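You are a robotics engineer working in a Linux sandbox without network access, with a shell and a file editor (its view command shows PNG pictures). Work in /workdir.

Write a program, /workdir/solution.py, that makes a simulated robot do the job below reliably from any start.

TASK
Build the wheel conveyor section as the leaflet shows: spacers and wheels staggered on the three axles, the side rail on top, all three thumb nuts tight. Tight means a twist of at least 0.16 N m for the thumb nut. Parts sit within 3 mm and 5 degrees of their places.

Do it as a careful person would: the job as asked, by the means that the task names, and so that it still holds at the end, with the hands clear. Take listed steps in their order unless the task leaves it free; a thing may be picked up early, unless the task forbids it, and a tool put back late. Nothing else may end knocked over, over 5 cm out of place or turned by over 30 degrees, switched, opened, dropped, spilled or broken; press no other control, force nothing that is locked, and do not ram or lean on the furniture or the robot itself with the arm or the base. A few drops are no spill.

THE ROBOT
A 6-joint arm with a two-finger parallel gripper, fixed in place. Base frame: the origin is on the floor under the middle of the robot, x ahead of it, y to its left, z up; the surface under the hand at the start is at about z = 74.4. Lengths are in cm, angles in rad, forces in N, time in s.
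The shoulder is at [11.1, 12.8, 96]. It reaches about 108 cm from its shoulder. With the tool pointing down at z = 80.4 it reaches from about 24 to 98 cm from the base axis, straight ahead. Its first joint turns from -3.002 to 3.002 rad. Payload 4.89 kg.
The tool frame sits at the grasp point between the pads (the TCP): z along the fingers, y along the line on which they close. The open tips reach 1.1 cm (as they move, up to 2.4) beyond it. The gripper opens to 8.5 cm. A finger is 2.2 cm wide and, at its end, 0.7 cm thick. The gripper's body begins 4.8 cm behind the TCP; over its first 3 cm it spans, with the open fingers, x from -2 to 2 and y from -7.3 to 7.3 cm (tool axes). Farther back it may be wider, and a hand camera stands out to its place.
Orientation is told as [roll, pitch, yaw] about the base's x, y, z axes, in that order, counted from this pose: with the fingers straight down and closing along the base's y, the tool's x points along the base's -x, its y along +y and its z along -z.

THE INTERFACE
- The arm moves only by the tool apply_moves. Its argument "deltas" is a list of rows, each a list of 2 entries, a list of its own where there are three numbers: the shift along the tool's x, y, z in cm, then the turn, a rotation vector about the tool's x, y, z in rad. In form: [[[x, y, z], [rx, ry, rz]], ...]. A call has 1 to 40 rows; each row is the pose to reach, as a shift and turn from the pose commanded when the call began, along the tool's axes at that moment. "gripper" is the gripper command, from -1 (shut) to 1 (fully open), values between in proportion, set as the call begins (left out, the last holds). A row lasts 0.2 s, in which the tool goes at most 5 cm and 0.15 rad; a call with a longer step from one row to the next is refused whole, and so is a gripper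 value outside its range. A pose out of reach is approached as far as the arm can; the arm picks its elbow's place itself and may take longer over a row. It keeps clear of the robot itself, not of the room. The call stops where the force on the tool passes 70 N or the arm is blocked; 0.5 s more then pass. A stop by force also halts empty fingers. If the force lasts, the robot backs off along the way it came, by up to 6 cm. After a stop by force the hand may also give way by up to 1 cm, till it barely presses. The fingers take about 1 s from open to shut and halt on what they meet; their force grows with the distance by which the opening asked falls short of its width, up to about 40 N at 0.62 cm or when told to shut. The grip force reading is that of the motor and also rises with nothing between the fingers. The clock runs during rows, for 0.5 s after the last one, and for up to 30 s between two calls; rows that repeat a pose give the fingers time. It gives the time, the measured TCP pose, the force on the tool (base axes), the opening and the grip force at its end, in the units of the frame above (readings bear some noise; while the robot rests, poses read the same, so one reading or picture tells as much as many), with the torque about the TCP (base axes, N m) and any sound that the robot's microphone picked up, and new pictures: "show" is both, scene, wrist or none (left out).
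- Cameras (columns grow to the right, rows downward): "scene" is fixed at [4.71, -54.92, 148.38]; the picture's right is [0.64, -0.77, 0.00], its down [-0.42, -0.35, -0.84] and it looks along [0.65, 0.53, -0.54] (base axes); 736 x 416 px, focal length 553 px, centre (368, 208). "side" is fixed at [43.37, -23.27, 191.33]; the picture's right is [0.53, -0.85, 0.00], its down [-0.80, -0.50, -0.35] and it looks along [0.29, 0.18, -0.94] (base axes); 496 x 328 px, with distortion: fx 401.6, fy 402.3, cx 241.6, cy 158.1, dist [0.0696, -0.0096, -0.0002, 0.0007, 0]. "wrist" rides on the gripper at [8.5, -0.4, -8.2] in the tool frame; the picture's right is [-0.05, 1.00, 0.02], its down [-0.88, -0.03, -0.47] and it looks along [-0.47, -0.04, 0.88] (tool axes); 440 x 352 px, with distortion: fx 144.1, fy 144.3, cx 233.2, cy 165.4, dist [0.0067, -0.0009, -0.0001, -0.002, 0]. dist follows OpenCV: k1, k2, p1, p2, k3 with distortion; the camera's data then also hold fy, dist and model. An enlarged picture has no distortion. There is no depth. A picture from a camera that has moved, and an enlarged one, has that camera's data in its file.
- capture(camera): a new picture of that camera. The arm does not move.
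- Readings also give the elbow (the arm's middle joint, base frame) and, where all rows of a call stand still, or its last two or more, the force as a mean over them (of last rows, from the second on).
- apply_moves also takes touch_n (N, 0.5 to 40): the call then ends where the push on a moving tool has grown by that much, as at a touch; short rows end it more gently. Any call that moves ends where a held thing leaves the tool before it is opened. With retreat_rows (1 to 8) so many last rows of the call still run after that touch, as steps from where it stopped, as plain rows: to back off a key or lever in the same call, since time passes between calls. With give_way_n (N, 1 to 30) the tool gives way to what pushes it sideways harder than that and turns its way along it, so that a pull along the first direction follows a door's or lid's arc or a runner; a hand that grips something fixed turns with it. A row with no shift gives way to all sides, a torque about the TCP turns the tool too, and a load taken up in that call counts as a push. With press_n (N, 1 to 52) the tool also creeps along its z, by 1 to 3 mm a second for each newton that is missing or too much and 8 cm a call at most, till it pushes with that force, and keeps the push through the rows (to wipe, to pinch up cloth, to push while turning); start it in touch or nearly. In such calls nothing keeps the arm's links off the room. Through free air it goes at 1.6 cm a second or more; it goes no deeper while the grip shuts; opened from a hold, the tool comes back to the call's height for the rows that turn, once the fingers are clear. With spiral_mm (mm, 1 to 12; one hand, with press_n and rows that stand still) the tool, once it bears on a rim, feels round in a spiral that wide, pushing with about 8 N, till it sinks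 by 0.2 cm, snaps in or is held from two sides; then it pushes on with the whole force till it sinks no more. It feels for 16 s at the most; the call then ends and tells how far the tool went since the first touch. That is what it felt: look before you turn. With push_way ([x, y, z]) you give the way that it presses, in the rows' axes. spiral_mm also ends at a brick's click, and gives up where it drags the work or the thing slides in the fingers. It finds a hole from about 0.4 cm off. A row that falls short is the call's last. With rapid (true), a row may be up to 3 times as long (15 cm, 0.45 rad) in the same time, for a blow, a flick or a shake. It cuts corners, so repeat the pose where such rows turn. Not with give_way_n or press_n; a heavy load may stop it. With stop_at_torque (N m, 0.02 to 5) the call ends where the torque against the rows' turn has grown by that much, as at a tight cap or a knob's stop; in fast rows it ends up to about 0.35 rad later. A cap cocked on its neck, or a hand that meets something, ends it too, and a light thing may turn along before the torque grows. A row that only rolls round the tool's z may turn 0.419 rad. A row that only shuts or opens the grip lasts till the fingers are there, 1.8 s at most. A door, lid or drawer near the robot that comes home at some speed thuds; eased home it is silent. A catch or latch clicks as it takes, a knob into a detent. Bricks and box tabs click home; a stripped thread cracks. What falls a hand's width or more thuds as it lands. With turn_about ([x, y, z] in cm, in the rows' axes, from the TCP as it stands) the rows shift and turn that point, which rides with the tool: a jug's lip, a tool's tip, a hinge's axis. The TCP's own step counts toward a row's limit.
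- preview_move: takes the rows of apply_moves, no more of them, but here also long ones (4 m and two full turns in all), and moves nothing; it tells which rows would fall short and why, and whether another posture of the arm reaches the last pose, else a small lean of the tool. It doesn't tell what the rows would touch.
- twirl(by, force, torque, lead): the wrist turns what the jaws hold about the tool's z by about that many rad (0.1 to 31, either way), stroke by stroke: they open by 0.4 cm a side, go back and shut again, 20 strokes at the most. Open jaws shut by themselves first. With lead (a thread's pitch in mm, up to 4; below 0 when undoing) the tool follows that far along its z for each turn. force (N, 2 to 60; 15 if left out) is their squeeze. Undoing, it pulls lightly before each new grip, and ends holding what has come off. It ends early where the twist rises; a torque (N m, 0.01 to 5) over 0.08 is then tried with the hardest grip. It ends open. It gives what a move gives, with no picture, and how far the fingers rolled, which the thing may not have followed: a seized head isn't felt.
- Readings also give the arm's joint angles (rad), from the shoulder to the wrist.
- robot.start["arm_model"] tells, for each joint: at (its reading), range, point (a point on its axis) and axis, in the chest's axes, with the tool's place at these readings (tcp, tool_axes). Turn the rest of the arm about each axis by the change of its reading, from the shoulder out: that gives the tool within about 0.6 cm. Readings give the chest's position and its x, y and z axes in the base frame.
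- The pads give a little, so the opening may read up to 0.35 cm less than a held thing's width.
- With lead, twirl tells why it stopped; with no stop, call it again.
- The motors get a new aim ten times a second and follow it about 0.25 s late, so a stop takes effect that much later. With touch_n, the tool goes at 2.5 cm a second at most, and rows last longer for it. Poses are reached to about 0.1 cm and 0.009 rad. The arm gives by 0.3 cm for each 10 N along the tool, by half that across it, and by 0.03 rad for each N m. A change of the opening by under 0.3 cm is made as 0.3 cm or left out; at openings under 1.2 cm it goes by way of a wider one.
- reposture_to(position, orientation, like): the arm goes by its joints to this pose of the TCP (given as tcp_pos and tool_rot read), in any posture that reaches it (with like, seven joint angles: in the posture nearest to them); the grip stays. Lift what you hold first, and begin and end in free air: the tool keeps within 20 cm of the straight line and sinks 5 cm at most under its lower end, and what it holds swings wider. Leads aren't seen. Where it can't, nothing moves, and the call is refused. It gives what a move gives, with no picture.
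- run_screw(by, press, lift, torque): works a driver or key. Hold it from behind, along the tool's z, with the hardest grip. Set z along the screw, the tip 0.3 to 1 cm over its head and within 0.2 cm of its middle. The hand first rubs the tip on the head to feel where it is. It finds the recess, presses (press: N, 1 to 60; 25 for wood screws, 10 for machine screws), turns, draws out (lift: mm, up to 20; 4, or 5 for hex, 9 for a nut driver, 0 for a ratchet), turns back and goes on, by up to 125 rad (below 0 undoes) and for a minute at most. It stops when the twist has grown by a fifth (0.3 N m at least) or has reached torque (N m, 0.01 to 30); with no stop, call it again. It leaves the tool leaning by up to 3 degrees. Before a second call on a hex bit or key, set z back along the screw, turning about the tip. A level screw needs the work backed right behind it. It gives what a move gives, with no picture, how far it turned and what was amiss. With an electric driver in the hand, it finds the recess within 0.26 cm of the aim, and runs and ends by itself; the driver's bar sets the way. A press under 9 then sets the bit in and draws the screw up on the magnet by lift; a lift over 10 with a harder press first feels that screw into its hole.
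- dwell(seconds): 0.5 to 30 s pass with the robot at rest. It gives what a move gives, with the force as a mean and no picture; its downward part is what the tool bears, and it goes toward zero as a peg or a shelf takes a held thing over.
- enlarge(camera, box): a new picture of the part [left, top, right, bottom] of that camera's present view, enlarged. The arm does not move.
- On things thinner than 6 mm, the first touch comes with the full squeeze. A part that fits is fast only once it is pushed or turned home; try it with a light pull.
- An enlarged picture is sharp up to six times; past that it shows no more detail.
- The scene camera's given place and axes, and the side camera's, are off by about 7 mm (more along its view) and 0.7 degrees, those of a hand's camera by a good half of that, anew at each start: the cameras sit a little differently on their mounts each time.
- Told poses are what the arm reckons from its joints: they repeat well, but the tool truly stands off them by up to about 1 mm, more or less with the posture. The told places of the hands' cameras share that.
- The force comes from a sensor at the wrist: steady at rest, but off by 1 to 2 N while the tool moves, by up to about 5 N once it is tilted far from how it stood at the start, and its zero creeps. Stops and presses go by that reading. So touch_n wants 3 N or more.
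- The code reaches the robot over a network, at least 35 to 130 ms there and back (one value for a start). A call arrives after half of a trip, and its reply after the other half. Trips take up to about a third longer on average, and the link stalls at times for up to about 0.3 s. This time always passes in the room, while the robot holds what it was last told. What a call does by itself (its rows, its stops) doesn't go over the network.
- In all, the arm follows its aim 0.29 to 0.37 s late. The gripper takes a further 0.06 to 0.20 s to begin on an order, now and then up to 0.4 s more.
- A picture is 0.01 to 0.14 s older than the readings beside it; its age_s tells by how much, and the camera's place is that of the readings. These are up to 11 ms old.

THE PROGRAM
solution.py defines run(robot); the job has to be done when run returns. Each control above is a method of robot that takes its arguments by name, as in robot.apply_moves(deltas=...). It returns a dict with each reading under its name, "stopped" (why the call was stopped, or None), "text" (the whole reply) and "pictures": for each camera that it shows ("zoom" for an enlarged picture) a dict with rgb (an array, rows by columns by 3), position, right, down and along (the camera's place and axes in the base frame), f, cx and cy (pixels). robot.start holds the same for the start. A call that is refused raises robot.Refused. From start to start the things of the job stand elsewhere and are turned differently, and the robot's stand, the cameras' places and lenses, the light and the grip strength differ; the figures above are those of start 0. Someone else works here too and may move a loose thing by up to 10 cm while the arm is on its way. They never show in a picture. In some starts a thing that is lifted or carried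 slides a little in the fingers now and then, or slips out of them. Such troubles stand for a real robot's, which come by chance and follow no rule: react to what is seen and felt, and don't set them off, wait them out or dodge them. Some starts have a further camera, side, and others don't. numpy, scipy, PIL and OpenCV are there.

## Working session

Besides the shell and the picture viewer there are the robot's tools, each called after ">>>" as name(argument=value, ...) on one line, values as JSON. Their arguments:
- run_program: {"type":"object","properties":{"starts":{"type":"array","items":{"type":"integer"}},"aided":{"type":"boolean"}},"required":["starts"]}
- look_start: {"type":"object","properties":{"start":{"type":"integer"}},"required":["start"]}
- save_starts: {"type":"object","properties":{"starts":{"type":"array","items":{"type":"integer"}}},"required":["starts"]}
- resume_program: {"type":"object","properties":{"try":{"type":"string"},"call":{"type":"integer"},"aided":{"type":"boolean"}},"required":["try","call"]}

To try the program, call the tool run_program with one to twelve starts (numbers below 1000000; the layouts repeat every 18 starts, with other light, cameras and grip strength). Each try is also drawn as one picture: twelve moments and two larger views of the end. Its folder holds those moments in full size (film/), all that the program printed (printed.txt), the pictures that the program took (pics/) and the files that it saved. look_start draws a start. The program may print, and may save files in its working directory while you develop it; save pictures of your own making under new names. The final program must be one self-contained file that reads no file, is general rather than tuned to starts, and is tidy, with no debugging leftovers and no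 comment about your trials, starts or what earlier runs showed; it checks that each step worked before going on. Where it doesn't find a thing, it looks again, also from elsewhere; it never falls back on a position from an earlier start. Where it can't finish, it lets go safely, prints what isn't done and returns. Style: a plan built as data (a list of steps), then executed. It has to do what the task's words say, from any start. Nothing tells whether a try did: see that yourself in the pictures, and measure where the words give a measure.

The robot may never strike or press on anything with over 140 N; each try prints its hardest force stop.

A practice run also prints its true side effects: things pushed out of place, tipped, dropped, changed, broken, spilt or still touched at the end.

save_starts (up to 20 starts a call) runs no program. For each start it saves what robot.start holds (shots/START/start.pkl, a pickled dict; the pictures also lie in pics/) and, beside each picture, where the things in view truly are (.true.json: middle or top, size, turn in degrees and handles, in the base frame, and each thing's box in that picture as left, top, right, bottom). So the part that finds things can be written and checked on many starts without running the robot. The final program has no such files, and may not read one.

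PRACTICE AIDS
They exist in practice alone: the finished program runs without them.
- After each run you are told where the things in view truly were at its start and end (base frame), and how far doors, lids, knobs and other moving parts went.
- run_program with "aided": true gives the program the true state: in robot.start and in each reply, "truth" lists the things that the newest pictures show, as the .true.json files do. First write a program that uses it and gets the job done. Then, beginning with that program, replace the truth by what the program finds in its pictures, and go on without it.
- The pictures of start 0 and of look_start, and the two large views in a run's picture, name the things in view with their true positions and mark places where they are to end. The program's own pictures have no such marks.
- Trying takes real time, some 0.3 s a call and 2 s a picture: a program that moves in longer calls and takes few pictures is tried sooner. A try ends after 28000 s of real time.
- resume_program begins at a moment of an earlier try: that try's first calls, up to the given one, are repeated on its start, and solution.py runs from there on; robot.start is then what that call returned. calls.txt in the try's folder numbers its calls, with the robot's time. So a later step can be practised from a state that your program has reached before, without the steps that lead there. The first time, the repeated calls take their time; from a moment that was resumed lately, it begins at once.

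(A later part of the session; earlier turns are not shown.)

View /workdir/dev/v.png

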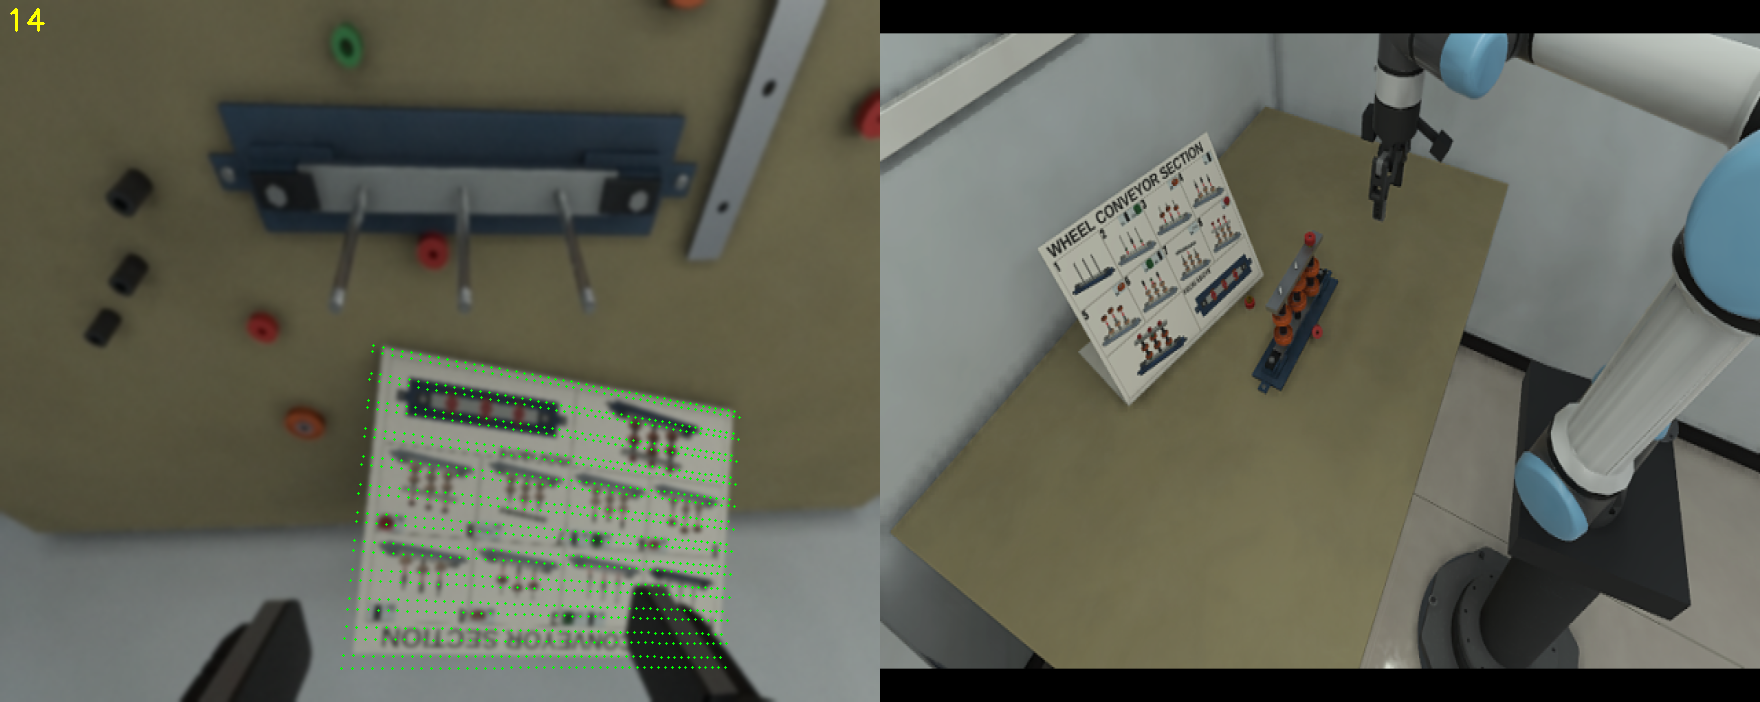

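```bash
cd /workdir && wc -l src/* && cat build.py && cat src/a_shapes* src/b_vision*
```

```text
  255 src/a_shapes.py
  195 src/b_vision.py
  215 src/c_arm.py
  256 src/d_bench.py
  249 src/e_planner.py
  249 src/f_scout.py
  299 src/g_fitter.py
   50 src/h_plan.py
 1768 total
"""python3 build.py [dev hook files...]: joins src/* to solution.py. Lines that end in '#D' are kept only in dev builds."""
import sys,os
parts=[open('/workdir/src/'+f).read().strip('\n') for f in sorted(os.listdir('/workdir/src')) if f.endswith('.py')]
text='\n\n\n'.join(parts)+'\n'
if len(sys.argv)>1:
    text+=''.join('\n\n'+open('/workdir/dev/'+h+'.py').read() for h in sys.argv[1:])
else:
    text=''.join(l for l in text.splitlines(True) if not l.rstrip().endswith('#D'))
open('/workdir/solution.py','w').write(text)
compile(text,'solution.py','exec'); print(len(text.splitlines()),'lines')
"""Builds the wheel conveyor section.

The hand camera is calibrated on the loose wheels, then the axles and all parts are
measured by fitting their shapes to its pictures. Each part is looked at before it is
taken, measured again in the fingers, threaded by feel and checked on its axle.
Lengths are in cm, angles in rad, forces in N.
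"""
import functools
import itertools
from collections import Counter, namedtuple

import cv2
import numpy as np
from scipy.optimize import least_squares
from scipy.spatial.transform import Rotation

SHORT, LONG, WHEEL, RAIL, NUT = "short spacer", "long spacer", "wheel", "side rail", "thumb nut"

# The leaflet's layers from the bottom up, one entry for each axle.
LAYERS = [
    (SHORT, LONG, SHORT),
    (WHEEL, WHEEL, WHEEL),
    (LONG, LONG, LONG),
    (WHEEL, WHEEL, WHEEL),
    (LONG, SHORT, LONG),
]
AXLE_NAMES = ("right", "middle", "left")
NUT_TORQUE = 0.3

# The kit's proportions. Its scale, like every place, is measured at run time.
HALF_SIZE = {
    SHORT: (0.9, 0.9, 0.7), LONG: (0.9, 0.9, 1.9), WHEEL: (2.4, 2.4, 0.8),
    NUT: (1.38, 1.38, 0.95), RAIL: (12.0, 1.5, 0.6), "axle": (0.4, 0.4, 7.5),
    "plate": (17.0, 4.15, 0.4), "tabs": (19.3, 1.3, 0.45), "pedestal": (3.3, 2.6, 1.0),
    "clamp": (2.2, 1.6, 2.05), "leaflet": (0.5, 0.37, 0.01),
}
# Round things: where the outer wall begins and ends, and the circles on either face.
ROUND = {
    SHORT: (-0.7, 0.7, (0.445,), (0.445,)),
    LONG: (-1.9, 1.9, (0.445,), (0.445,)),
    WHEEL: (-0.68, 0.68, (0.445, 1.05, 1.99), (0.445, 1.05, 1.99)),
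    NUT: (-0.25, 0.95, (0.42, 0.9), (0.435,)),
    "axle": (5.95, 7.33, (), (0.295,)),
}
COLOUR = {WHEEL: "warm", NUT: "warm", SHORT: "green", LONG: "dark", RAIL: "grey"}
BORE = 0.445
AXLE_PITCH = 7.6
BED_HEIGHT = 3.0
TIP_HEIGHT = 18.0
THREAD_LENGTH = 1.6
THREAD_LEAD_MM = 1.25
NUT_ENTRY = 0.5
NUT_REST_TILT = 0.98
ROUGH_TABLE_Z = 74.4

# A thing counts as seen when this share of its edges is found.
SURE = 0.6

UP = np.array([0.0, 0.0, 1.0])
TOOL_DOWN = np.diag([-1.0, 1.0, -1.0])


class Mishap(Exception):
    """An attempt went wrong and may be made again."""


class Unavailable(Mishap):
    """A part that is needed was not found, or lies where the hand can't get at it."""


# ---------------------------------------------------------------- geometry

def norm(v):
    return np.linalg.norm(v, axis=-1)


def unit(v):
    return v / np.maximum(norm(v), 1e-12)[..., None]


def wrap(angle):
    return (angle + np.pi) % (2 * np.pi) - np.pi


def heading(v):
    return np.arctan2(v[1], v[0])


def turn(vector):
    return Rotation.from_rotvec(vector).as_matrix()


def turn_vector(matrix):
    return Rotation.from_matrix(matrix).as_rotvec()


def swing(a, b):
    """The rotation vector of the least turn that takes direction a to b."""
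    axis = np.cross(a, b)
    if norm(axis) < 1e-9:
        axis = np.cross(a, [0.6, 0.8, 0.0])
    return unit(axis) * np.arccos(np.clip(a @ b, -1, 1))


def tool_axes(yaw, lean=0.0):
    """The tool pointing down; a positive lean raises the camera's side."""
    return turn(yaw * UP) @ turn([0, lean, 0]) @ TOOL_DOWN


def at_height(point, z):
    return np.array([point[0], point[1], z])


def lattice(*ranges):
    return np.stack(np.meshgrid(*ranges, indexing="ij"), -1).reshape(-1, len(ranges)).astype(float)


def span(limit, step):
    count = int(round(limit / step))
    return np.arange(-count, count + 1) * step


def arc(radius, height, middle=0.0, half=np.pi, count=40):
    """Points and tangents of an arc about the z axis."""
    a = middle + half * ((np.arange(count) + 0.5) * 2 / count - 1)
    c, s = np.cos(a), np.sin(a)
    return np.c_[radius * c, radius * s, np.full(count, height)], np.c_[-s, c, 0 * a]


def directions(count):
    """Directions spread evenly over a sphere, from the top down."""
    z = 1 - (2 * np.arange(count) + 1) / count
    a = np.arange(count) * np.pi * (3 - np.sqrt(5))
    return np.c_[np.sqrt(1 - z * z) * np.cos(a), np.sqrt(1 - z * z) * np.sin(a), z]


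def segment(a, b, count):
    """Points and tangents of a straight edge."""
    a, b = np.asarray(a, float), np.asarray(b, float)
    return a + np.linspace(0.05, 0.95, count)[:, None] * (b - a), np.tile(unit(b - a), (count, 1))


def box_skin(box, spacing):
    """Points on the faces of a box."""
    low, high = box.min(0), box.max(0)
    points = lattice(*(np.linspace(a, b, int(np.ceil((b - a) / spacing)) + 1) for a, b in zip(low, high)))
    return points[(np.isclose(points, low) | np.isclose(points, high)).any(1)]


class Solid:
    """A thing of the job at a pose: a cylinder about its own z, or a box."""

    def __init__(self, kind, centre, axes, scale):
        self.kind, self.centre, self.axes, self.scale = kind, np.asarray(centre, float), axes, scale
        self.half = np.array(HALF_SIZE[kind]) * scale
        self.quality = 0.0

    @property
    def axis(self):
        return self.axes[:, 2]

    @property
    def top(self):
        return self.centre + self.half[2] * self.axis

    @property
    def bottom(self):
        return self.centre - self.half[2] * self.axis

    @property
    def lowest(self):
        return self.corners(whole=True)[:, 2].min()

    def moved(self, shift=0.0, spin=(0, 0, 0), growth=0.0):
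        return Solid(self.kind, self.centre + shift, turn(spin) @ self.axes, self.scale * (1 + growth))

    def flipped(self):
        return Solid(self.kind, self.centre, self.axes * [1, -1, -1], self.scale)

    def out_of(self, pos, axes):
        """This solid, given in the frame (pos, axes), in the base frame."""
        return Solid(self.kind, pos + axes @ self.centre, axes @ self.axes, self.scale)

    def into(self, pos, axes):
        return self.out_of(-axes.T @ pos, axes.T)

    def corners(self, whole=False):
        """Points whose hull is the coloured body or, if whole, the entire thing."""
        radius, _, height = HALF_SIZE[self.kind]
        if self.kind in ROUND:
            low, high, under, over = ROUND[self.kind]
            rings = [(radius, low), (radius, high)]
            if whole:
                rings += [(max(under, default=radius), -height), (max(over), height)]
            local = np.vstack([CIRCLE * [r, r, z] for r, z in rings])
        else:
            local = CUBE * HALF_SIZE[self.kind]
        return self.centre + self.scale * local @ self.axes.T

    def skin(self):
        """Points all over the thing's outside."""
        if self.kind in ROUND:
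            return self.corners(whole=True)
        return self.centre + box_skin(np.array([-self.half, self.half]), 1.0) @ self.axes.T

    def distance(self, points):
        """How far the points are from the surface; negative inside."""
        local = np.abs((points - self.centre) @ self.axes)
        if self.kind in ROUND:
            over = np.stack([np.hypot(local[..., 0], local[..., 1]), local[..., 2]], -1) - self.half[1:]
        else:
            over = local - self.half
        return norm(np.maximum(over, 0)) + np.minimum(over.max(-1), 0)

    def edges(self, eye):
        """Points and tangents of the edges that show from the eye."""
        eye = (eye - self.centre) @ self.axes / self.scale
        lines = self._round_edges(eye) if self.kind in ROUND else self._box_edges(eye)
        points, tangents = (np.vstack(column) for column in zip(*lines))
        return self.centre + self.scale * points @ self.axes.T, tangents @ self.axes.T

    def _round_edges(self, eye):
        radius, _, height = HALF_SIZE[self.kind]
        low, high, under, over = ROUND[self.kind]
        facing = heading(eye)
        graze = np.arccos(radius / max(norm(eye[:2]), radius))
        lines = []
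        for side, end, circles in ((-1, low, under), (1, high, over)):
            if side * eye[2] - height > 0.1 * norm(eye):
                lines += [arc(radius, end)] + [arc(r, side * height) for r in circles]
            elif graze > 0.6:
                lines.append(arc(radius, end, facing, 0.9 * graze, 24))
        if graze > 0.6:
            for a in (facing - graze, facing + graze):
                x, y = radius * np.cos(a), radius * np.sin(a)
                lines.append(segment((x, y, low), (x, y, high), 10))
        return lines

    def _box_edges(self, eye):
        x, y, z = HALF_SIZE[self.kind]
        z = np.copysign(z, eye[2])
        lines = []
        for side in (-1, 1):
            lines.append(segment((-x, side * y, z), (x, side * y, z), 50))
            lines.append(segment((side * x, -y, z), (side * x, y, z), 12))
        if self.kind == RAIL:
            points, tangents = arc(BORE, z, count=32)
            lines += [(points + [k * AXLE_PITCH, 0, 0], tangents) for k in (-1, 0, 1)]
        return lines


CUBE = lattice((-1, 1), (-1, 1), (-1, 1))
CIRCLE = arc(1.0, 1.0, count=20)[0]


# ---------------------------------------------------------------- pictures

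def log_tones(rgb):
    """Brightness and two colour ratios, all logarithmic."""
    logs = np.log(rgb + 8.0)
    return logs.mean(-1), logs[..., ::2] - logs[..., 1:2]


def sample(image, pixels, outside=None):
    """The image's values at an array of pixel places."""
    grid = np.clip(pixels, -9e3, 9e3).astype(np.float32).reshape(-1, pixels.shape[-2], 2)
    border = cv2.BORDER_REPLICATE if outside is None else cv2.BORDER_CONSTANT
    values = cv2.remap(image, grid, None, cv2.INTER_LINEAR, borderMode=border, borderValue=outside or 0)
    return values.reshape(pixels.shape[:-1] + image.shape[2:])


def fill_hull(image, pixels, value=1):
    corners = np.round(np.clip(pixels, -9e3, 9e3) * 8).astype(np.int32)
    return cv2.fillConvexPoly(image, cv2.convexHull(corners), value, shift=3)


def outer_contours(mask):
    return cv2.findContours(mask.astype(np.uint8), cv2.RETR_EXTERNAL, cv2.CHAIN_APPROX_NONE)[0]


def disc(size):
    return cv2.getStructuringElement(cv2.MORPH_ELLIPSE, (size, size))


class View:
    """A picture with its camera."""

    def __init__(self, picture, correction=np.zeros(6)):
        self.image = cv2.GaussianBlur(np.asarray(picture["rgb"], np.float32), (0, 0), 0.8)
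        self.size = np.array(self.image.shape[1::-1])
        self.focal = float(picture["f"])
        self.middle = np.array([picture["cx"], picture["cy"]]) - 0.5
        axes = np.array([picture["right"], picture["down"], picture["along"]], float).T
        self.told = np.array(picture["position"], float), turn(turn_vector(axes))
        self.correct(correction)
        self.cover = np.zeros(self.image.shape[:2], np.float32)
        self.masks = {}

    def correct(self, correction):
        pos, axes = self.told
        self.eye, self.axes = pos + axes @ correction[:3], axes @ turn(correction[3:6])

    def depth(self, points):
        return np.maximum((points - self.eye) @ self.axes[:, 2], 0.05)

    def project(self, points):
        flat = (points - self.eye) @ self.axes[:, :2]
        return flat / self.depth(points)[..., None] * self.focal + self.middle

    def ray(self, pixels):
        return unit((pixels - self.middle) / self.focal @ self.axes[:, :2].T + self.axes[:, 2])

    def on_level(self, pixels, z):
        ray = self.ray(pixels)
        return self.eye + ray * (z - self.eye[2]) / np.minimum(ray[..., 2:], -0.02)

    def hide(self, hulls):
        """Notes, for the pixels that these hulls cover, the height under which nothing shows."""
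        for corners in hulls:
            if self.depth(corners).max() > 1:
                cover = fill_hull(np.zeros_like(self.cover), self.project(corners), corners[:, 2].max())
                self.cover = np.maximum(self.cover, cv2.dilate(cover, disc(5)))

    def shows(self, points):
        return sample(self.cover, self.project(points), outside=1e4) < points[..., 2] + 0.2

    def across(self, points, tangents):
        """The pixels of edge points and the edges' normals there."""
        pixels = self.project(points)
        along = unit(self.project(points + 0.01 * tangents) - pixels)
        return pixels, along[..., ::-1] * [1, -1]

    def nearest_edges(self, pixels, normals, reach):
        """The offset along each normal to the likeliest edge, and how distinct that is."""
        offsets = span(reach + 1.5, 0.5)
        line = pixels[:, None] + offsets[:, None] * normals[:, None]
        along = (normals[:, ::-1] * [1, -1])[:, None]
        profile = sum(sample(self.image, line + k * along) for k in (-1.5, 0, 1.5)) / 3
        slope = norm(profile[:, 2:] - profile[:, :-2])
        before, here, after, offsets = slope[:, :-2], slope[:, 1:-1], slope[:, 2:], offsets[2:-2]
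        peaks = here * ((here >= before) & (here > after))
        best = np.argmax(np.sqrt(peaks) * np.exp(-0.5 * (offsets / reach) ** 2), 1)
        at = np.arange(len(best)), best
        finer = 0.25 * (before[at] - after[at]) / np.minimum(before[at] - 2 * here[at] + after[at], -1e-6)
        return offsets[best] + np.clip(finer, -0.5, 0.5), np.clip((peaks[at] - 1.0) / 3, 0, 1)


def scan(solids, views, shifts, blur=0.05, by_colour=False):
    """Each solid under the shift at which its edges show best; the best solid comes first."""
    ranking = []
    for solid in solids:
        score = np.zeros(len(shifts))
        for view in views:
            points, tangents = (column[::2] for column in solid.edges(view.eye))
            pixels, normals = view.across(points + shifts[:, None], tangents)
            step = normals * max(1.0, blur * view.focal / max(view.depth(solid.centre), 5))
            contrast = norm(sample(view.image, pixels + step) - sample(view.image, pixels - step))
            score += (contrast / (contrast + 10) * view.shows(points + shifts[:, None])).mean(1)
            if by_colour:
                body = solid.moved(growth=-0.15).corners() + shifts[:, None]
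                score += 0.4 * sample(view.masks[COLOUR[solid.kind]], view.project(body), outside=0).mean(1)
        ranking.append((-score.max(), solid.moved(shifts[score.argmax()])))
    return [solid for _, solid in sorted(ranking, key=lambda entry: entry[0])]


def best(solids):
    return max(solids, key=lambda solid: solid.quality)


def fit(solid, views, shift, spin=(0, 0, 0), growth=0.0, frame=np.eye(3), reaches=(0.25, 0.12, 0.06, 0.06)):
    """Draws the solid's edges onto those in the views.

    shift, spin (along the frame's axes) and growth tell how far it may be off. The
    result's quality is the share of its unhidden edges that were found.
    """
    basis = np.zeros((7, 7))
    basis[:3, :3], basis[3:6, 3:6], basis[6, 6] = frame * shift, frame * spin, growth
    gone = np.zeros(7)
    for reach in reaches:
        rows = []
        for view in views:
            points, tangents = solid.edges(view.eye)
            shown = view.shows(points)
            if shown.sum() < 10:
                continue
            points, tangents = points[shown], tangents[shown]
            pixels, normals = view.across(points, tangents)
            per_cm = view.focal / np.median(view.depth(points))
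            reach_px = np.clip(reach * per_cm, 2, 25)
            offset, weight = view.nearest_edges(pixels, normals, reach_px)
            outward = (normals * (pixels - view.middle)).sum(1)
            pull = np.c_[normals * view.focal, -outward] @ view.axes.T / view.depth(points)[:, None]
            lever = points - solid.centre
            slopes = np.c_[pull, np.cross(lever, pull), (lever * pull).sum(1)] @ basis
            limits = np.tile([0.35 * reach_px, max(0.9, 0.035 * per_cm)], (len(points), 1))
            rows.append(np.c_[slopes, offset, weight, limits])
        if not rows:
            return solid.moved()
        rows = np.vstack(rows)
        slopes, (offset, weight, soft, near) = rows[:, :7], rows[:, 7:].T
        step = np.zeros(7)
        for _ in range(8):
            trust = weight / (1 + ((offset - slopes @ step) / soft) ** 2) ** 2
            step = np.linalg.solve((slopes.T * trust) @ slopes + np.eye(7), slopes.T @ (trust * offset) - gone)
        gone += step
        change = basis @ step
        solid = solid.moved(change[:3], change[3:6], change[6])
        solid.quality = (weight * (np.abs(offset - slopes @ step) < near)).sum() / max(len(rows), 50)
    return solid


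def colour_votes(views, colour, points, size):
    """How well the views agree, from -1 to 1, that a thing of this colour and size is at each point."""
    votes = []
    for view in views:
        pixels = max(1, int(size * view.focal / max(view.depth(points.mean((0, 1))), 10)))
        votes.append(sample(cv2.blur(view.masks[colour], (pixels, pixels)), view.project(points), outside=0))
    return np.mean(votes, 0)


def blue_plates(view, z):
    """Middle and direction of each blue patch that has about the fixture's size."""
    step = 0.3
    xs, ys = np.arange(-70, 115, step), np.arange(-115, 115, step)
    ground = lattice(xs, ys, [z]).reshape(len(xs), len(ys), 3)
    tint = log_tones(sample(view.image, view.project(ground), outside=0))[1]
    found = []
    for level in np.arange(0.0, 0.7, 0.1):
        mask = cv2.morphologyEx((tint[..., 1] - tint[..., 0] > level).astype(np.uint8), cv2.MORPH_OPEN, disc(3))
        mask = cv2.morphologyEx(mask, cv2.MORPH_CLOSE, disc(21))
        for contour in outer_contours(cv2.morphologyEx(mask, cv2.MORPH_OPEN, disc(11))):
            box = cv2.boxPoints(cv2.minAreaRect(contour))[:, ::-1] * step + [xs[0], ys[0]]
            across, along = sorted((box[1] - box[0], box[2] - box[1]), key=norm)
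            full = cv2.contourArea(contour) * step ** 2 > 0.7 * norm(across) * norm(along)
            if full and 27 < norm(along) < 43 and 6 < norm(across) < 12 and 35 < norm(box.mean(0)) < 100:
                found.append((at_height(box.mean(0), z), heading(along)))
    return found


def agreed_plates(found):
    """Merges findings of the same patch; the one found most often comes first."""
    merged = []
    while found:
        group = max(([g for g in found if norm(g[0] - f[0]) < 6] for f in found), key=len)
        found = [f for f in found if not any(f is g for g in group)]
        direction = np.angle(sum(np.exp(2j * g[1]) for g in group)) / 2
        merged.append((np.median([g[0] for g in group], 0), direction))
    return merged
```

```bash
cd /workdir && cat src/c_arm* src/d_bench*
```

```text
# ---------------------------------------------------------------- the arm

FULL_OPENING = 8.5
FINGER_HALF_WIDTH = 1.1
PALM_DEPTH = 4.8
LINK_RADIUS = 6.0


def finger_reach(width):
    """How far the fingertips stand beyond the TCP at this opening."""
    return np.sqrt(5.7 ** 2 - (width / 2 - 0.63) ** 2) - 3.3


def finger_boxes(width):
    """Opposite corners of the pads, the fingers and the knuckles, in the tool frame."""
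    y, z, x = width / 2, finger_reach(width), FINGER_HALF_WIDTH
    boxes = [((-x, y, z - 0.6), (x, y + 0.75, z)),
             ((-x, y, z - 3.8), (x, y + 1.45, z - 0.6)),
             ((-1.9, 0.7 * y, -4.7), (1.9, y + 3.2, z - 3.9))]
    return [np.array(box) * [1, side, 1] for box in boxes for side in (-1, 1)]


BODY_BOX = np.array([(-2.0, -6.9, -9.8), (2.0, 6.9, -PALM_DEPTH)])
BACK_BOX = np.array([(-5.5, -2.0, -11.9), (-3.0, 2.0, -7.9)])


class Arm:
    """Moves the tool to poses in the base frame and takes the hand camera's pictures."""

    def __init__(self, robot):
        self.robot = robot
        self.read(robot.start)
        self.aim = self.pose
        self.correction = np.zeros(6)
        self.lens = View(robot.capture(camera="wrist")["pictures"]["wrist"])
        self.lens.told = self.axes.T @ (self.lens.eye - self.pos), self.axes.T @ self.lens.axes
        self.lens.correct(self.correction)

        model = robot.start["arm_model"]
        point, axis = np.array(model["point"]), np.array(model["axis"])
        wrist = point[5] + axis[5] * ((point[6] - point[5]) @ axis[5])
        self.shoulder = np.array(robot.start["chest position"]) + point[0]
        self.length = sum(norm(np.cross(point[b] - point[a], axis[1])) for a, b in ((1, 3), (3, 4)))
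        self.side_offset = (wrist - point[0]) @ axis[1]
        self.wrist_offset = abs((wrist - point[4]) @ axis[5])
        self.tool_length = norm(np.array(model["tcp"]) - wrist)

    @property
    def pose(self):
        return self.pos, self.axes

    def read(self, reply):
        self.pos = np.array(reply["tcp_pos"], float)
        self.axes = Rotation.from_euler("xyz", reply["tool_rot"]).as_matrix() @ TOOL_DOWN
        self.force = np.array(reply.get("mean force", reply["ft_force"]), float)
        self.moment = np.array(reply["moment"], float)
        self.width = float(reply["width"])

    def recalibrate(self, correction):
        self.correction = correction
        self.lens.correct(correction)

    def bearing(self, point):
        """The first joint's angle when the wrist is over this point."""
        out = (point - self.shoulder)[:2]
        return heading(out) - np.arcsin(min(self.side_offset / norm(out), 1))

    def wrist_joints(self, pos, axes):
        """The middles of the three wrist joints, from the tool inward."""
        wrist = pos - self.tool_length * axes[:, 2]
        side = turn(self.bearing(wrist) * UP)[:, 1]
        bend = wrist - self.wrist_offset * unit(np.cross(axes[:, 2], side))
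        return np.array([wrist, bend, bend - self.side_offset * side])

    def attitude(self, pos, axes):
        """The tool's tilt vector and its yaw, counted the way that the last joint can go."""
        tilt = swing(-UP, axes[:, 2])
        bearing = self.bearing(pos - self.tool_length * axes[:, 2])
        return tilt, bearing + wrap(heading(-turn(-tilt) @ axes[:, 0]) - bearing)

    def stretch(self, pos, axes):
        """Rises through 0 to 1 as the arm comes to its full length."""
        return (norm(self.wrist_joints(pos, axes)[2] - self.shoulder) / self.length - 0.96) / 0.032

    def within_reach(self, pos, axes):
        """The place, drawn toward the shoulder if it is too far out."""
        while self.stretch(pos, axes) > 1:
            pos = pos + 0.3 * unit(at_height(self.shoulder - pos, 0))
        return pos

    def strain(self, pos, axes):
        """0 for an easy pose, rising to 1 at the limits of the arm."""
        wrist, bend, inner = self.wrist_joints(pos, axes)
        roll = np.arctan2((wrist - bend) @ axes[:, 1], (bend - wrist) @ axes[:, 0])
        yaw = self.attitude(pos, axes)[1] - self.bearing(wrist)
        return max(0.0, self.stretch(pos, axes),
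                   (23 - norm(inner - self.shoulder)) / 6,
                   (max(abs(roll), abs(yaw)) - 2.75) / 0.2,
                   abs(roll + yaw) - 2,
                   (abs(axes[:, 2] @ unit(bend - inner)) - 0.7) / 0.2)

    def links(self, pos, axes):
        """Points along the middle of the wrist and, at its lowest, the forearm."""
        wrist, bend, inner = self.wrist_joints(pos, axes)
        joints = [wrist, bend, inner, inner + 35 * unit(self.shoulder - inner) + 3 * UP]
        return np.vstack([np.linspace(a, b, 7) for a, b in zip(joints, joints[1:])])

    @functools.lru_cache(maxsize=None)
    def skin(self, width):
        """Points on the hand in the tool frame, and the room that each one needs."""
        fingers = finger_boxes(width)
        camera = box_skin(np.array([(-1.4, -1.4, -2.9), (1.4, 1.4, 0.0)]), 1.0) @ self.lens.axes.T + self.lens.eye
        bracket = segment((3.7, 0, -11.2), camera.mean(0), 5)[0]
        barrel = [arc(3.8, z, count=18)[0] for z in np.arange(-9.8, -20, -1.6)]
        tips = np.vstack([box_skin(box, 0.75) for box in fingers[:4]])
        rest = np.vstack([box_skin(box, 1.4) for box in fingers[4:] + [BODY_BOX, BACK_BOX]]
                         + barrel + [camera, bracket])
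        return np.vstack([tips, rest]), np.r_[np.full(len(tips), 0.15), np.full(len(rest), 0.6)]

    def follow(self, poses, **options):
        """Runs through the poses, a row each. Returns whether a touch ended the move."""
        while poses:
            pos, axes = self.aim
            rows = [[(p - pos) @ axes, turn_vector(axes.T @ a)] for p, a in poses[:40]]
            rows = list(itertools.takewhile(lambda row: norm(row[1]) < 2.8, rows))
            reply = self.robot.apply_moves(deltas=np.array(rows).tolist(), **options)
            self.read(reply)
            self.aim, poses = poses[len(rows) - 1], poses[len(rows):]
            stopped = str(reply["stopped"] or "")
            if "as much as was asked" in stopped:
                way = unit(self.aim[0] - pos)
                self.aim = pos + way * ((self.pos - pos) @ way), self.aim[1]
                return True
            if stopped or "out of reach" in reply["text"]:
                self.aim = self.pose
                raise Mishap(stopped.split(";")[0] or "a pose was out of reach")
        return False

    def glide(self, poses, step=3.5, rest=0, **options):
        """Follows a finely drawn path, starting and ending softly."""
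        poses = [self.aim] + poses
        places = np.array([p for p, _ in poses])
        turns = [turn_vector(b[1] @ a[1].T) for a, b in zip(poses, poses[1:])]
        rows = np.maximum(norm(np.diff(places, axis=0)) / step, norm(np.array(turns)) / 0.13)
        clock = np.r_[0, np.cumsum(rows + 1e-6)]
        paces = np.ones(int(np.ceil(clock[-1])))
        if step > 1 and clock[-1] > 0.3:
            paces = np.r_[0.3, 0.65, paces[1:], 0.65, 0.3]
        path = []
        for where in np.interp(np.cumsum(paces) / paces.sum() * clock[-1], clock, np.arange(len(poses))):
            i = min(int(where), len(turns) - 1)
            share = where - i
            path.append((places[i] + share * (places[i + 1] - places[i]), turn(share * turns[i]) @ poses[i][1]))
        return self.follow(path + path[-1:] * rest, **options)

    def move(self, pos, axes=None, **options):
        return self.glide([(pos, self.aim[1] if axes is None else axes)], **options)

    def trim(self, pos, axes):
        """Goes to a pose in free air and works off what error the readings show."""
        for _ in range(3):
            self.move(pos, axes, step=1.0, rest=2)
            if norm(self.pos - pos) < 0.08 and norm(turn_vector(self.axes @ axes.T)) < 0.005:
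                return
            self.aim = self.pose

    def grip(self, width):
        command = float(np.clip(2 * width / FULL_OPENING - 1, -1, 1))
        self.follow([self.aim], gripper=command)
        for _ in range(4):
            before = self.width
            if abs(before - width) < 0.2:
                break
            self.follow([self.aim])
            if abs(self.width - before) < 0.05:
                break

    def twirl(self, **options):
        """Twirls what is between the fingers. Returns whether it came to a stop."""
        reply = self.robot.twirl(**options)
        self.read(reply)
        self.aim = self.pose
        return "stopped" in reply["text"]

    def picture(self, box):
        box = [int(round(edge)) for edge in box]
        view = View(self.robot.enlarge(camera="wrist", box=box)["pictures"]["zoom"], self.correction)
        view.hide(self.outline())
        return view

    def faces(self, point):
        """Whether the point lies in the hand camera's field."""
        pixel = self.lens.project((point - self.pos) @ self.axes)
        return bool(np.all(pixel > 10) and np.all(pixel < self.lens.size - 10))

    def look(self, point, radius):
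        """An enlarged picture of the ball with this radius about the point."""
        lens = self.lens
        ball = unit(lattice(*[(-1, 0, 1)] * 3)) * radius
        pixels = np.clip(lens.project((point + ball - self.pos) @ self.axes), 0, lens.size)
        half = lens.size / 2 * np.clip((np.ptp(pixels, axis=0) / lens.size).max(), 1 / 6, 1)
        middle = np.clip((pixels.min(0) + pixels.max(0)) / 2, half, lens.size - half)
        return self.picture([*(middle - half), *(middle + half)])

    def tiles(self):
        """Overlapping enlarged pictures of the camera's field ahead of the palm."""
        for corner in lattice((0, 0.3, 0.6), (0, 0.22, 0.44)):
            yield self.picture([*(corner * self.lens.size), *((corner + 0.4) * self.lens.size)])

    def outline(self):
        """Hulls of the parts of the hand that its camera can see."""
        boxes = finger_boxes(self.width) + [BODY_BOX]
        return [self.pos + (box.mean(0) + CUBE * (np.ptp(box, axis=0) / 2 + 0.1)) @ self.axes.T for box in boxes]


# ---------------------------------------------------------------- the bench

class Bench:
    """What is known of the table, the fixture, the leaflet and the parts."""

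    def __init__(self):
        self.origin = np.array([0.0, 0.0, ROUGH_TABLE_Z])
        self.axes = np.eye(3)
        self.scale = 1.0
        self.tints = {}
        self.axles = []
        self.leaflet = []
        self.loose = []
        self.strays = []
        self.mounted = []
        self.nuts = {}
        self.seats = [BED_HEIGHT] * 3

    @property
    def table(self):
        return self.origin[2]

    @property
    def facing(self):
        """The yaw at which the hand looks squarely at the fixture from the robot's side."""
        return heading(-self.axes[:, 1])

    def set_fixture(self, middle, direction):
        """The fixture's frame: x along the axles to the robot's left, y toward the robot."""
        self.origin = at_height(middle, self.table)
        self.axes = turn(direction * UP)
        if self.axes[:, 1] @ middle > 0:
            self.axes = turn((direction + np.pi) * UP)

    def point(self, left, front, height):
        return self.origin + self.axes @ np.array([left, front, height], float)

    def piece(self, kind, left, height):
        """A solid on the fixture's middle line, its foot at this height; both unscaled."""
        middle = self.point(left * self.scale, 0, (height + HALF_SIZE[kind][2]) * self.scale)
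        return Solid(kind, middle, self.axes, self.scale)

    def base(self):
        pedestals = [self.piece("pedestal", side * 12.2, 0) for side in (-1, 1)]
        return [self.piece("plate", 0, 0), self.piece("tabs", 0, 0)] + pedestals

    def bed(self):
        return self.piece(RAIL, 0, BED_HEIGHT - 2 * HALF_SIZE[RAIL][2])

    def clamps(self):
        return [self.piece("clamp", side * 13.0, 0) for side in (-1, 1)]

    def assume_axles(self, scale):
        """Stands the axles where they would be in a kit of this scale."""
        middle = TIP_HEIGHT - HALF_SIZE["axle"][2]
        self.axles = [Solid("axle", self.point(k * AXLE_PITCH * self.scale, 0, middle * scale), self.axes, scale)
                      for k in (-1, 0, 1)]

    def assembly(self):
        return self.axles + self.mounted + list(self.nuts.values())

    def obstacles(self, without=()):
        fixture = self.base() + [self.bed()] + self.clamps()
        return [s for s in fixture + self.assembly() + self.leaflet + self.loose if s not in without]

    def clearance(self, points):
        return np.min([solid.distance(points) for solid in self.obstacles()], 0)

    def place_of(self, kind, axle):
        """Where the next part on this axle is to sit."""
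        drop = (TIP_HEIGHT - self.seats[axle] - HALF_SIZE[kind][2]) * self.scale
        return Solid(kind, self.axles[axle].top - drop * UP, self.axes, self.scale)

    def add_mounted(self, kind, axle):
        self.mounted.append(self.place_of(kind, axle))
        for index in range(3) if kind == RAIL else [axle]:
            self.seats[index] += 2 * HALF_SIZE[kind][2]

    def learn_tints(self, view):
        """Takes the colours of the table, the plate and the bare metal from a view of the fixture."""
        patches = {"table": lattice(span(24, 1), (-12, -9, 9, 12), [0]),
                   "blue": lattice(span(14, 0.5), (3.0, 3.3), [0.8]),
                   "grey": lattice(span(10, 0.5), (-0.5, 0, 0.5), [BED_HEIGHT])}
        for name, points in patches.items():
            pixels = view.project(self.origin + self.scale * points @ self.axes.T)
            self.tints[name] = np.median(log_tones(sample(view.image, pixels))[1], 0)

    def colours(self, view):
        """Sorts the view's pixels by colour."""
        light, tint = log_tones(view.image)
        table, grey = self.tints["table"], self.tints["grey"]
        to_table, to_grey, to_blue = (norm(tint - self.tints[name]) for name in ("table", "grey", "blue"))
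        bare = to_table < np.minimum(to_grey, 0.15)
        light = light - np.percentile(light[bare] if bare.mean() > 0.05 else light, 60)
        warm = tint[..., 0] > max(table[0], grey[0]) + 0.18
        green = (tint[..., 0] < min(table[0], grey[0]) - 0.15) & (tint[..., 1] < grey[1] - 0.14)
        warm |= ~green & (tint[..., 1] < table[1] - 0.35)
        plain = ~warm & ~green & (to_grey < to_blue)
        dark = plain & ((light < -0.75) | (light < -0.4) & (to_grey < to_table))
        return {"table": bare & ~dark, "warm": warm, "green": green, "dark": dark,
                "grey": plain & (to_grey < to_table) & (light > -0.7)}

    def interpret(self, view):
        """Gives the view a map for each colour: 1 on loose things, 0 where unknown, else -1."""
        view.hide([s.moved(growth=0.02).corners(whole=True) for s in self.assembly()])
        alike = {"dark": self.clamps(), "grey": [self.bed()] + self.clamps() + self.base()[1:2]}
        for name, mask in self.colours(view).items():
            unknown = view.cover.copy()
            known = self.base() + [self.bed()] + self.clamps() if name == "table" else alike.get(name, [])
            for solid in known + self.leaflet:
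                points = solid.skin()
                points = points[view.depth(points) > 1]
                if len(points):
                    fill_hull(unknown, view.project(points))
            mask = cv2.morphologyEx((mask & (unknown == 0)).astype(np.uint8), cv2.MORPH_OPEN, disc(3))
            if name != "table":
                cv2.drawContours(mask, outer_contours(mask), -1, 1, cv2.FILLED)
            view.masks[name] = (2 * mask.astype(np.float32) - 1) * (unknown == 0)
        return view

    def resting_poses(self, kind, place):
        """The ways that a part can rest on the table, in groups that differ only in yaw."""
        yaws = [turn(a * UP) for a in np.arange(0, np.pi, np.pi / (60 if kind == RAIL else 12))]
        on_side = [yaw @ turn([np.pi / 2, 0, 0]) for yaw in yaws]
        groups = [yaws if kind == RAIL else yaws[:1], on_side]
        if kind == NUT:
            groups += [[axes * [1, -1, -1] for axes in group] for group in groups]
            groups += [[yaw @ turn([side * NUT_REST_TILT, 0, 0]) for yaw in yaws] for side in (1, -1)]
        groups = [[Solid(kind, place, axes, self.scale) for axes in group] for group in groups]
        return [[s.moved((self.table - group[0].lowest) * UP) for s in group] for group in groups]

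    def detect(self, view, kinds):
        """The loose parts of these kinds in an interpreted view, taken to rest on the table."""
        found = []
        for colour in sorted({COLOUR[kind] for kind in kinds}):
            same = [kind for kind in COLOUR if COLOUR[kind] == colour]
            least, widest = (30, 45) if RAIL in same else (1.5, 20)
            for contour in outer_contours(view.masks[colour] > 0):
                shape = view.on_level(contour[:, 0], self.table)
                place = (shape.min(0) + shape.max(0)) / 2
                extent = np.ptp(shape, axis=0).max()
                near = unit(view.eye - place)[2] > 0.45 and norm(place[:2]) < 115
                if near and extent < widest and cv2.contourArea(shape[:, :2].astype(np.float32)) > least:
                    parts = self._explain_patch(view, same, contour, place, extent)
                    found += parts
                    if all(part.quality <= SURE for part in parts):
                        self.strays.append((colour, place))
        return [part for part in found if part.kind in kinds]

    def _explain_patch(self, view, kinds, contour, place, extent):
        """Covers one coloured patch with the outlines of parts, seen on the table's plane."""
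        step, margin = (0.3, 9) if RAIL in kinds else (0.1, 2.5)
        ticks = span(extent / 2 + margin, step)
        ground = (place + lattice(ticks, ticks, [0])).reshape(len(ticks), len(ticks), 3)
        own = cv2.drawContours(np.zeros_like(view.cover), [contour], -1, 1, cv2.FILLED)
        evidence = sample(np.minimum(view.masks[COLOUR[kinds[0]]], own), view.project(ground), outside=0)
        bare = sample(view.masks["table"], view.project(ground), outside=0)

        def shadow(solid, about, size):
            points = view.on_level(view.project(solid.corners()), self.table) - about
            return fill_hull(np.zeros((size, size), np.float32), points[:, 1::-1] / step + size // 2)

        def match(solid):
            stencil = shadow(solid, solid.centre, 2 * int((norm(solid.half) + 5) / step) + 1)
            _, gain, _, (j, i) = cv2.minMaxLoc(cv2.filter2D(evidence, -1, stencil, borderType=cv2.BORDER_REPLICATE))
            return gain, gain / stencil.sum(), solid.moved(at_height(ground[i, j] - solid.centre, 0))

        def best_match(group):
            return match(max(map(match, group), key=lambda found: found[0])[2])

        parts = []
        for _ in range(4):
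            if (evidence > 0.5).sum() * step ** 2 < 1.5:
                break
            matches = [best_match(group) for kind in kinds for group in self.resting_poses(kind, place)]
            matches = [found for found in matches if found[1] > 0.4]
            if not matches:
                break
            most = max(found[0] for found in matches)
            fits = [(gain / most, fit(solid, [view], (0.5, 0.5, 0.02), (0, 0, 0.2)))
                    for gain, _, solid in matches if gain > 0.7 * most]
            part = max(fits, key=lambda f: 0.5 * f[0] + f[1].quality + 0.1 * (f[1].axis[2] > 0.9))[1]
            inside = shadow(part, place, len(ticks))
            around = bare[cv2.dilate(inside, disc(17)) > cv2.dilate(inside, disc(7))]
            evidence[cv2.dilate(inside, disc(5)) > 0] = -0.2
            pixels = view.project(part.corners())
            framed = np.all(pixels > 0) and np.all(pixels < view.size)
            if framed and part.quality > 0.45 and around.size and (around < -0.5).mean() < 0.6:
                if min(solid.distance(part.corners()).min() for solid in self.base()) < -0.15:
                    part.quality = min(part.quality, SURE)
                parts.append(part)
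        return parts

    def revise(self, view, kinds=tuple(COLOUR)):
        """Brings the list of loose parts up to date with an interpreted view."""
        def gone(part):
            points = part.centre + 0.7 * (part.corners() - part.centre)
            return sample(view.masks[COLOUR[part.kind]], view.project(points), outside=0).mean() < -0.5

        self.loose = [part for part in self.loose if not gone(part)]
        found = self.detect(view, kinds)
        for part in found:
            if all(part.quality > min(old.quality, 0.8) for old in self.twins(part)):
                self.note(part)
        return found

    def stray_places(self, kinds):
        """Where patches in the colours of these kinds went unexplained, the most often seen first."""
        colours = {COLOUR[kind] for kind in kinds}
        known = [part for part in self.loose + self.assembly() if COLOUR.get(part.kind) in colours]
        places = [place for colour, place in self.strays
                  if colour in colours and all(part.distance(place) > 2 for part in known)]
        while places:
            group = max(([p for p in places if norm(p - place) < 3] for place in places), key=len)
            yield np.mean(group, 0)
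            places = [place for place in places if norm(place - np.mean(group, 0)) > 8]

    def twins(self, part):
        """The listed parts that this one would overlap."""
        return [old for old in self.loose if COLOUR[old.kind] == COLOUR[part.kind]
                and min(old.distance(part.centre), part.distance(old.centre)) < 0.4]

    def note(self, part):
        twins = self.twins(part)
        self.loose = [old for old in self.loose if old not in twins] + [part]

    def forget(self, part):
        self.loose = [old for old in self.loose if old is not part]

    def find_leaflet(self, view):
        """Finds the leaflet by the straight foot of its paper. Returns whether it did."""
        step = 0.25
        lefts, backs = span(50, step), np.arange(10, 50, step)
        ground = (self.origin + lattice(lefts, -backs, [0]) @ self.axes.T).reshape(len(lefts), len(backs), 3)
        colours = self.colours(view)
        paper = ~(colours["table"] | colours["warm"] | colours["dark"]) & (view.cover == 0)
        paper = (sample(paper.astype(np.float32), view.project(ground), outside=0) > 0.5).astype(np.uint8)
        cv2.drawContours(paper, outer_contours(paper), -1, 1, cv2.FILLED)
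        paper = cv2.morphologyEx(cv2.morphologyEx(paper, cv2.MORPH_CLOSE, disc(5)), cv2.MORPH_OPEN, np.ones((3, 25)))
        foot = np.c_[lefts, -backs[paper.argmax(1)]][paper.any(1)]
        lines = [foot[np.abs((foot - a) @ (unit(b - a)[::-1] * [1, -1])) < 0.5]
                 for a, b in itertools.combinations(foot[::12], 2)]
        foot = max(lines, key=len, default=[])
        if len(foot) * step < 25:
            return False
        foot = max(np.split(foot, np.nonzero(np.diff(foot[:, 0]) > 8)[0] + 1), key=len)
        ends = [self.point(x, np.polyval(np.polyfit(*foot.T, 1), x), 0) for x in foot[[0, -1], 0]]
        width = norm(ends[1] - ends[0]) + 1.5
        axes = turn(heading(ends[0] - ends[1]) * UP) @ turn([np.pi / 3, 0, 0])
        middle = np.mean(ends, 0) + axes[:, 1] * HALF_SIZE["leaflet"][1] * width
        self.leaflet = [Solid("leaflet", middle, axes, width)]
        return True
```

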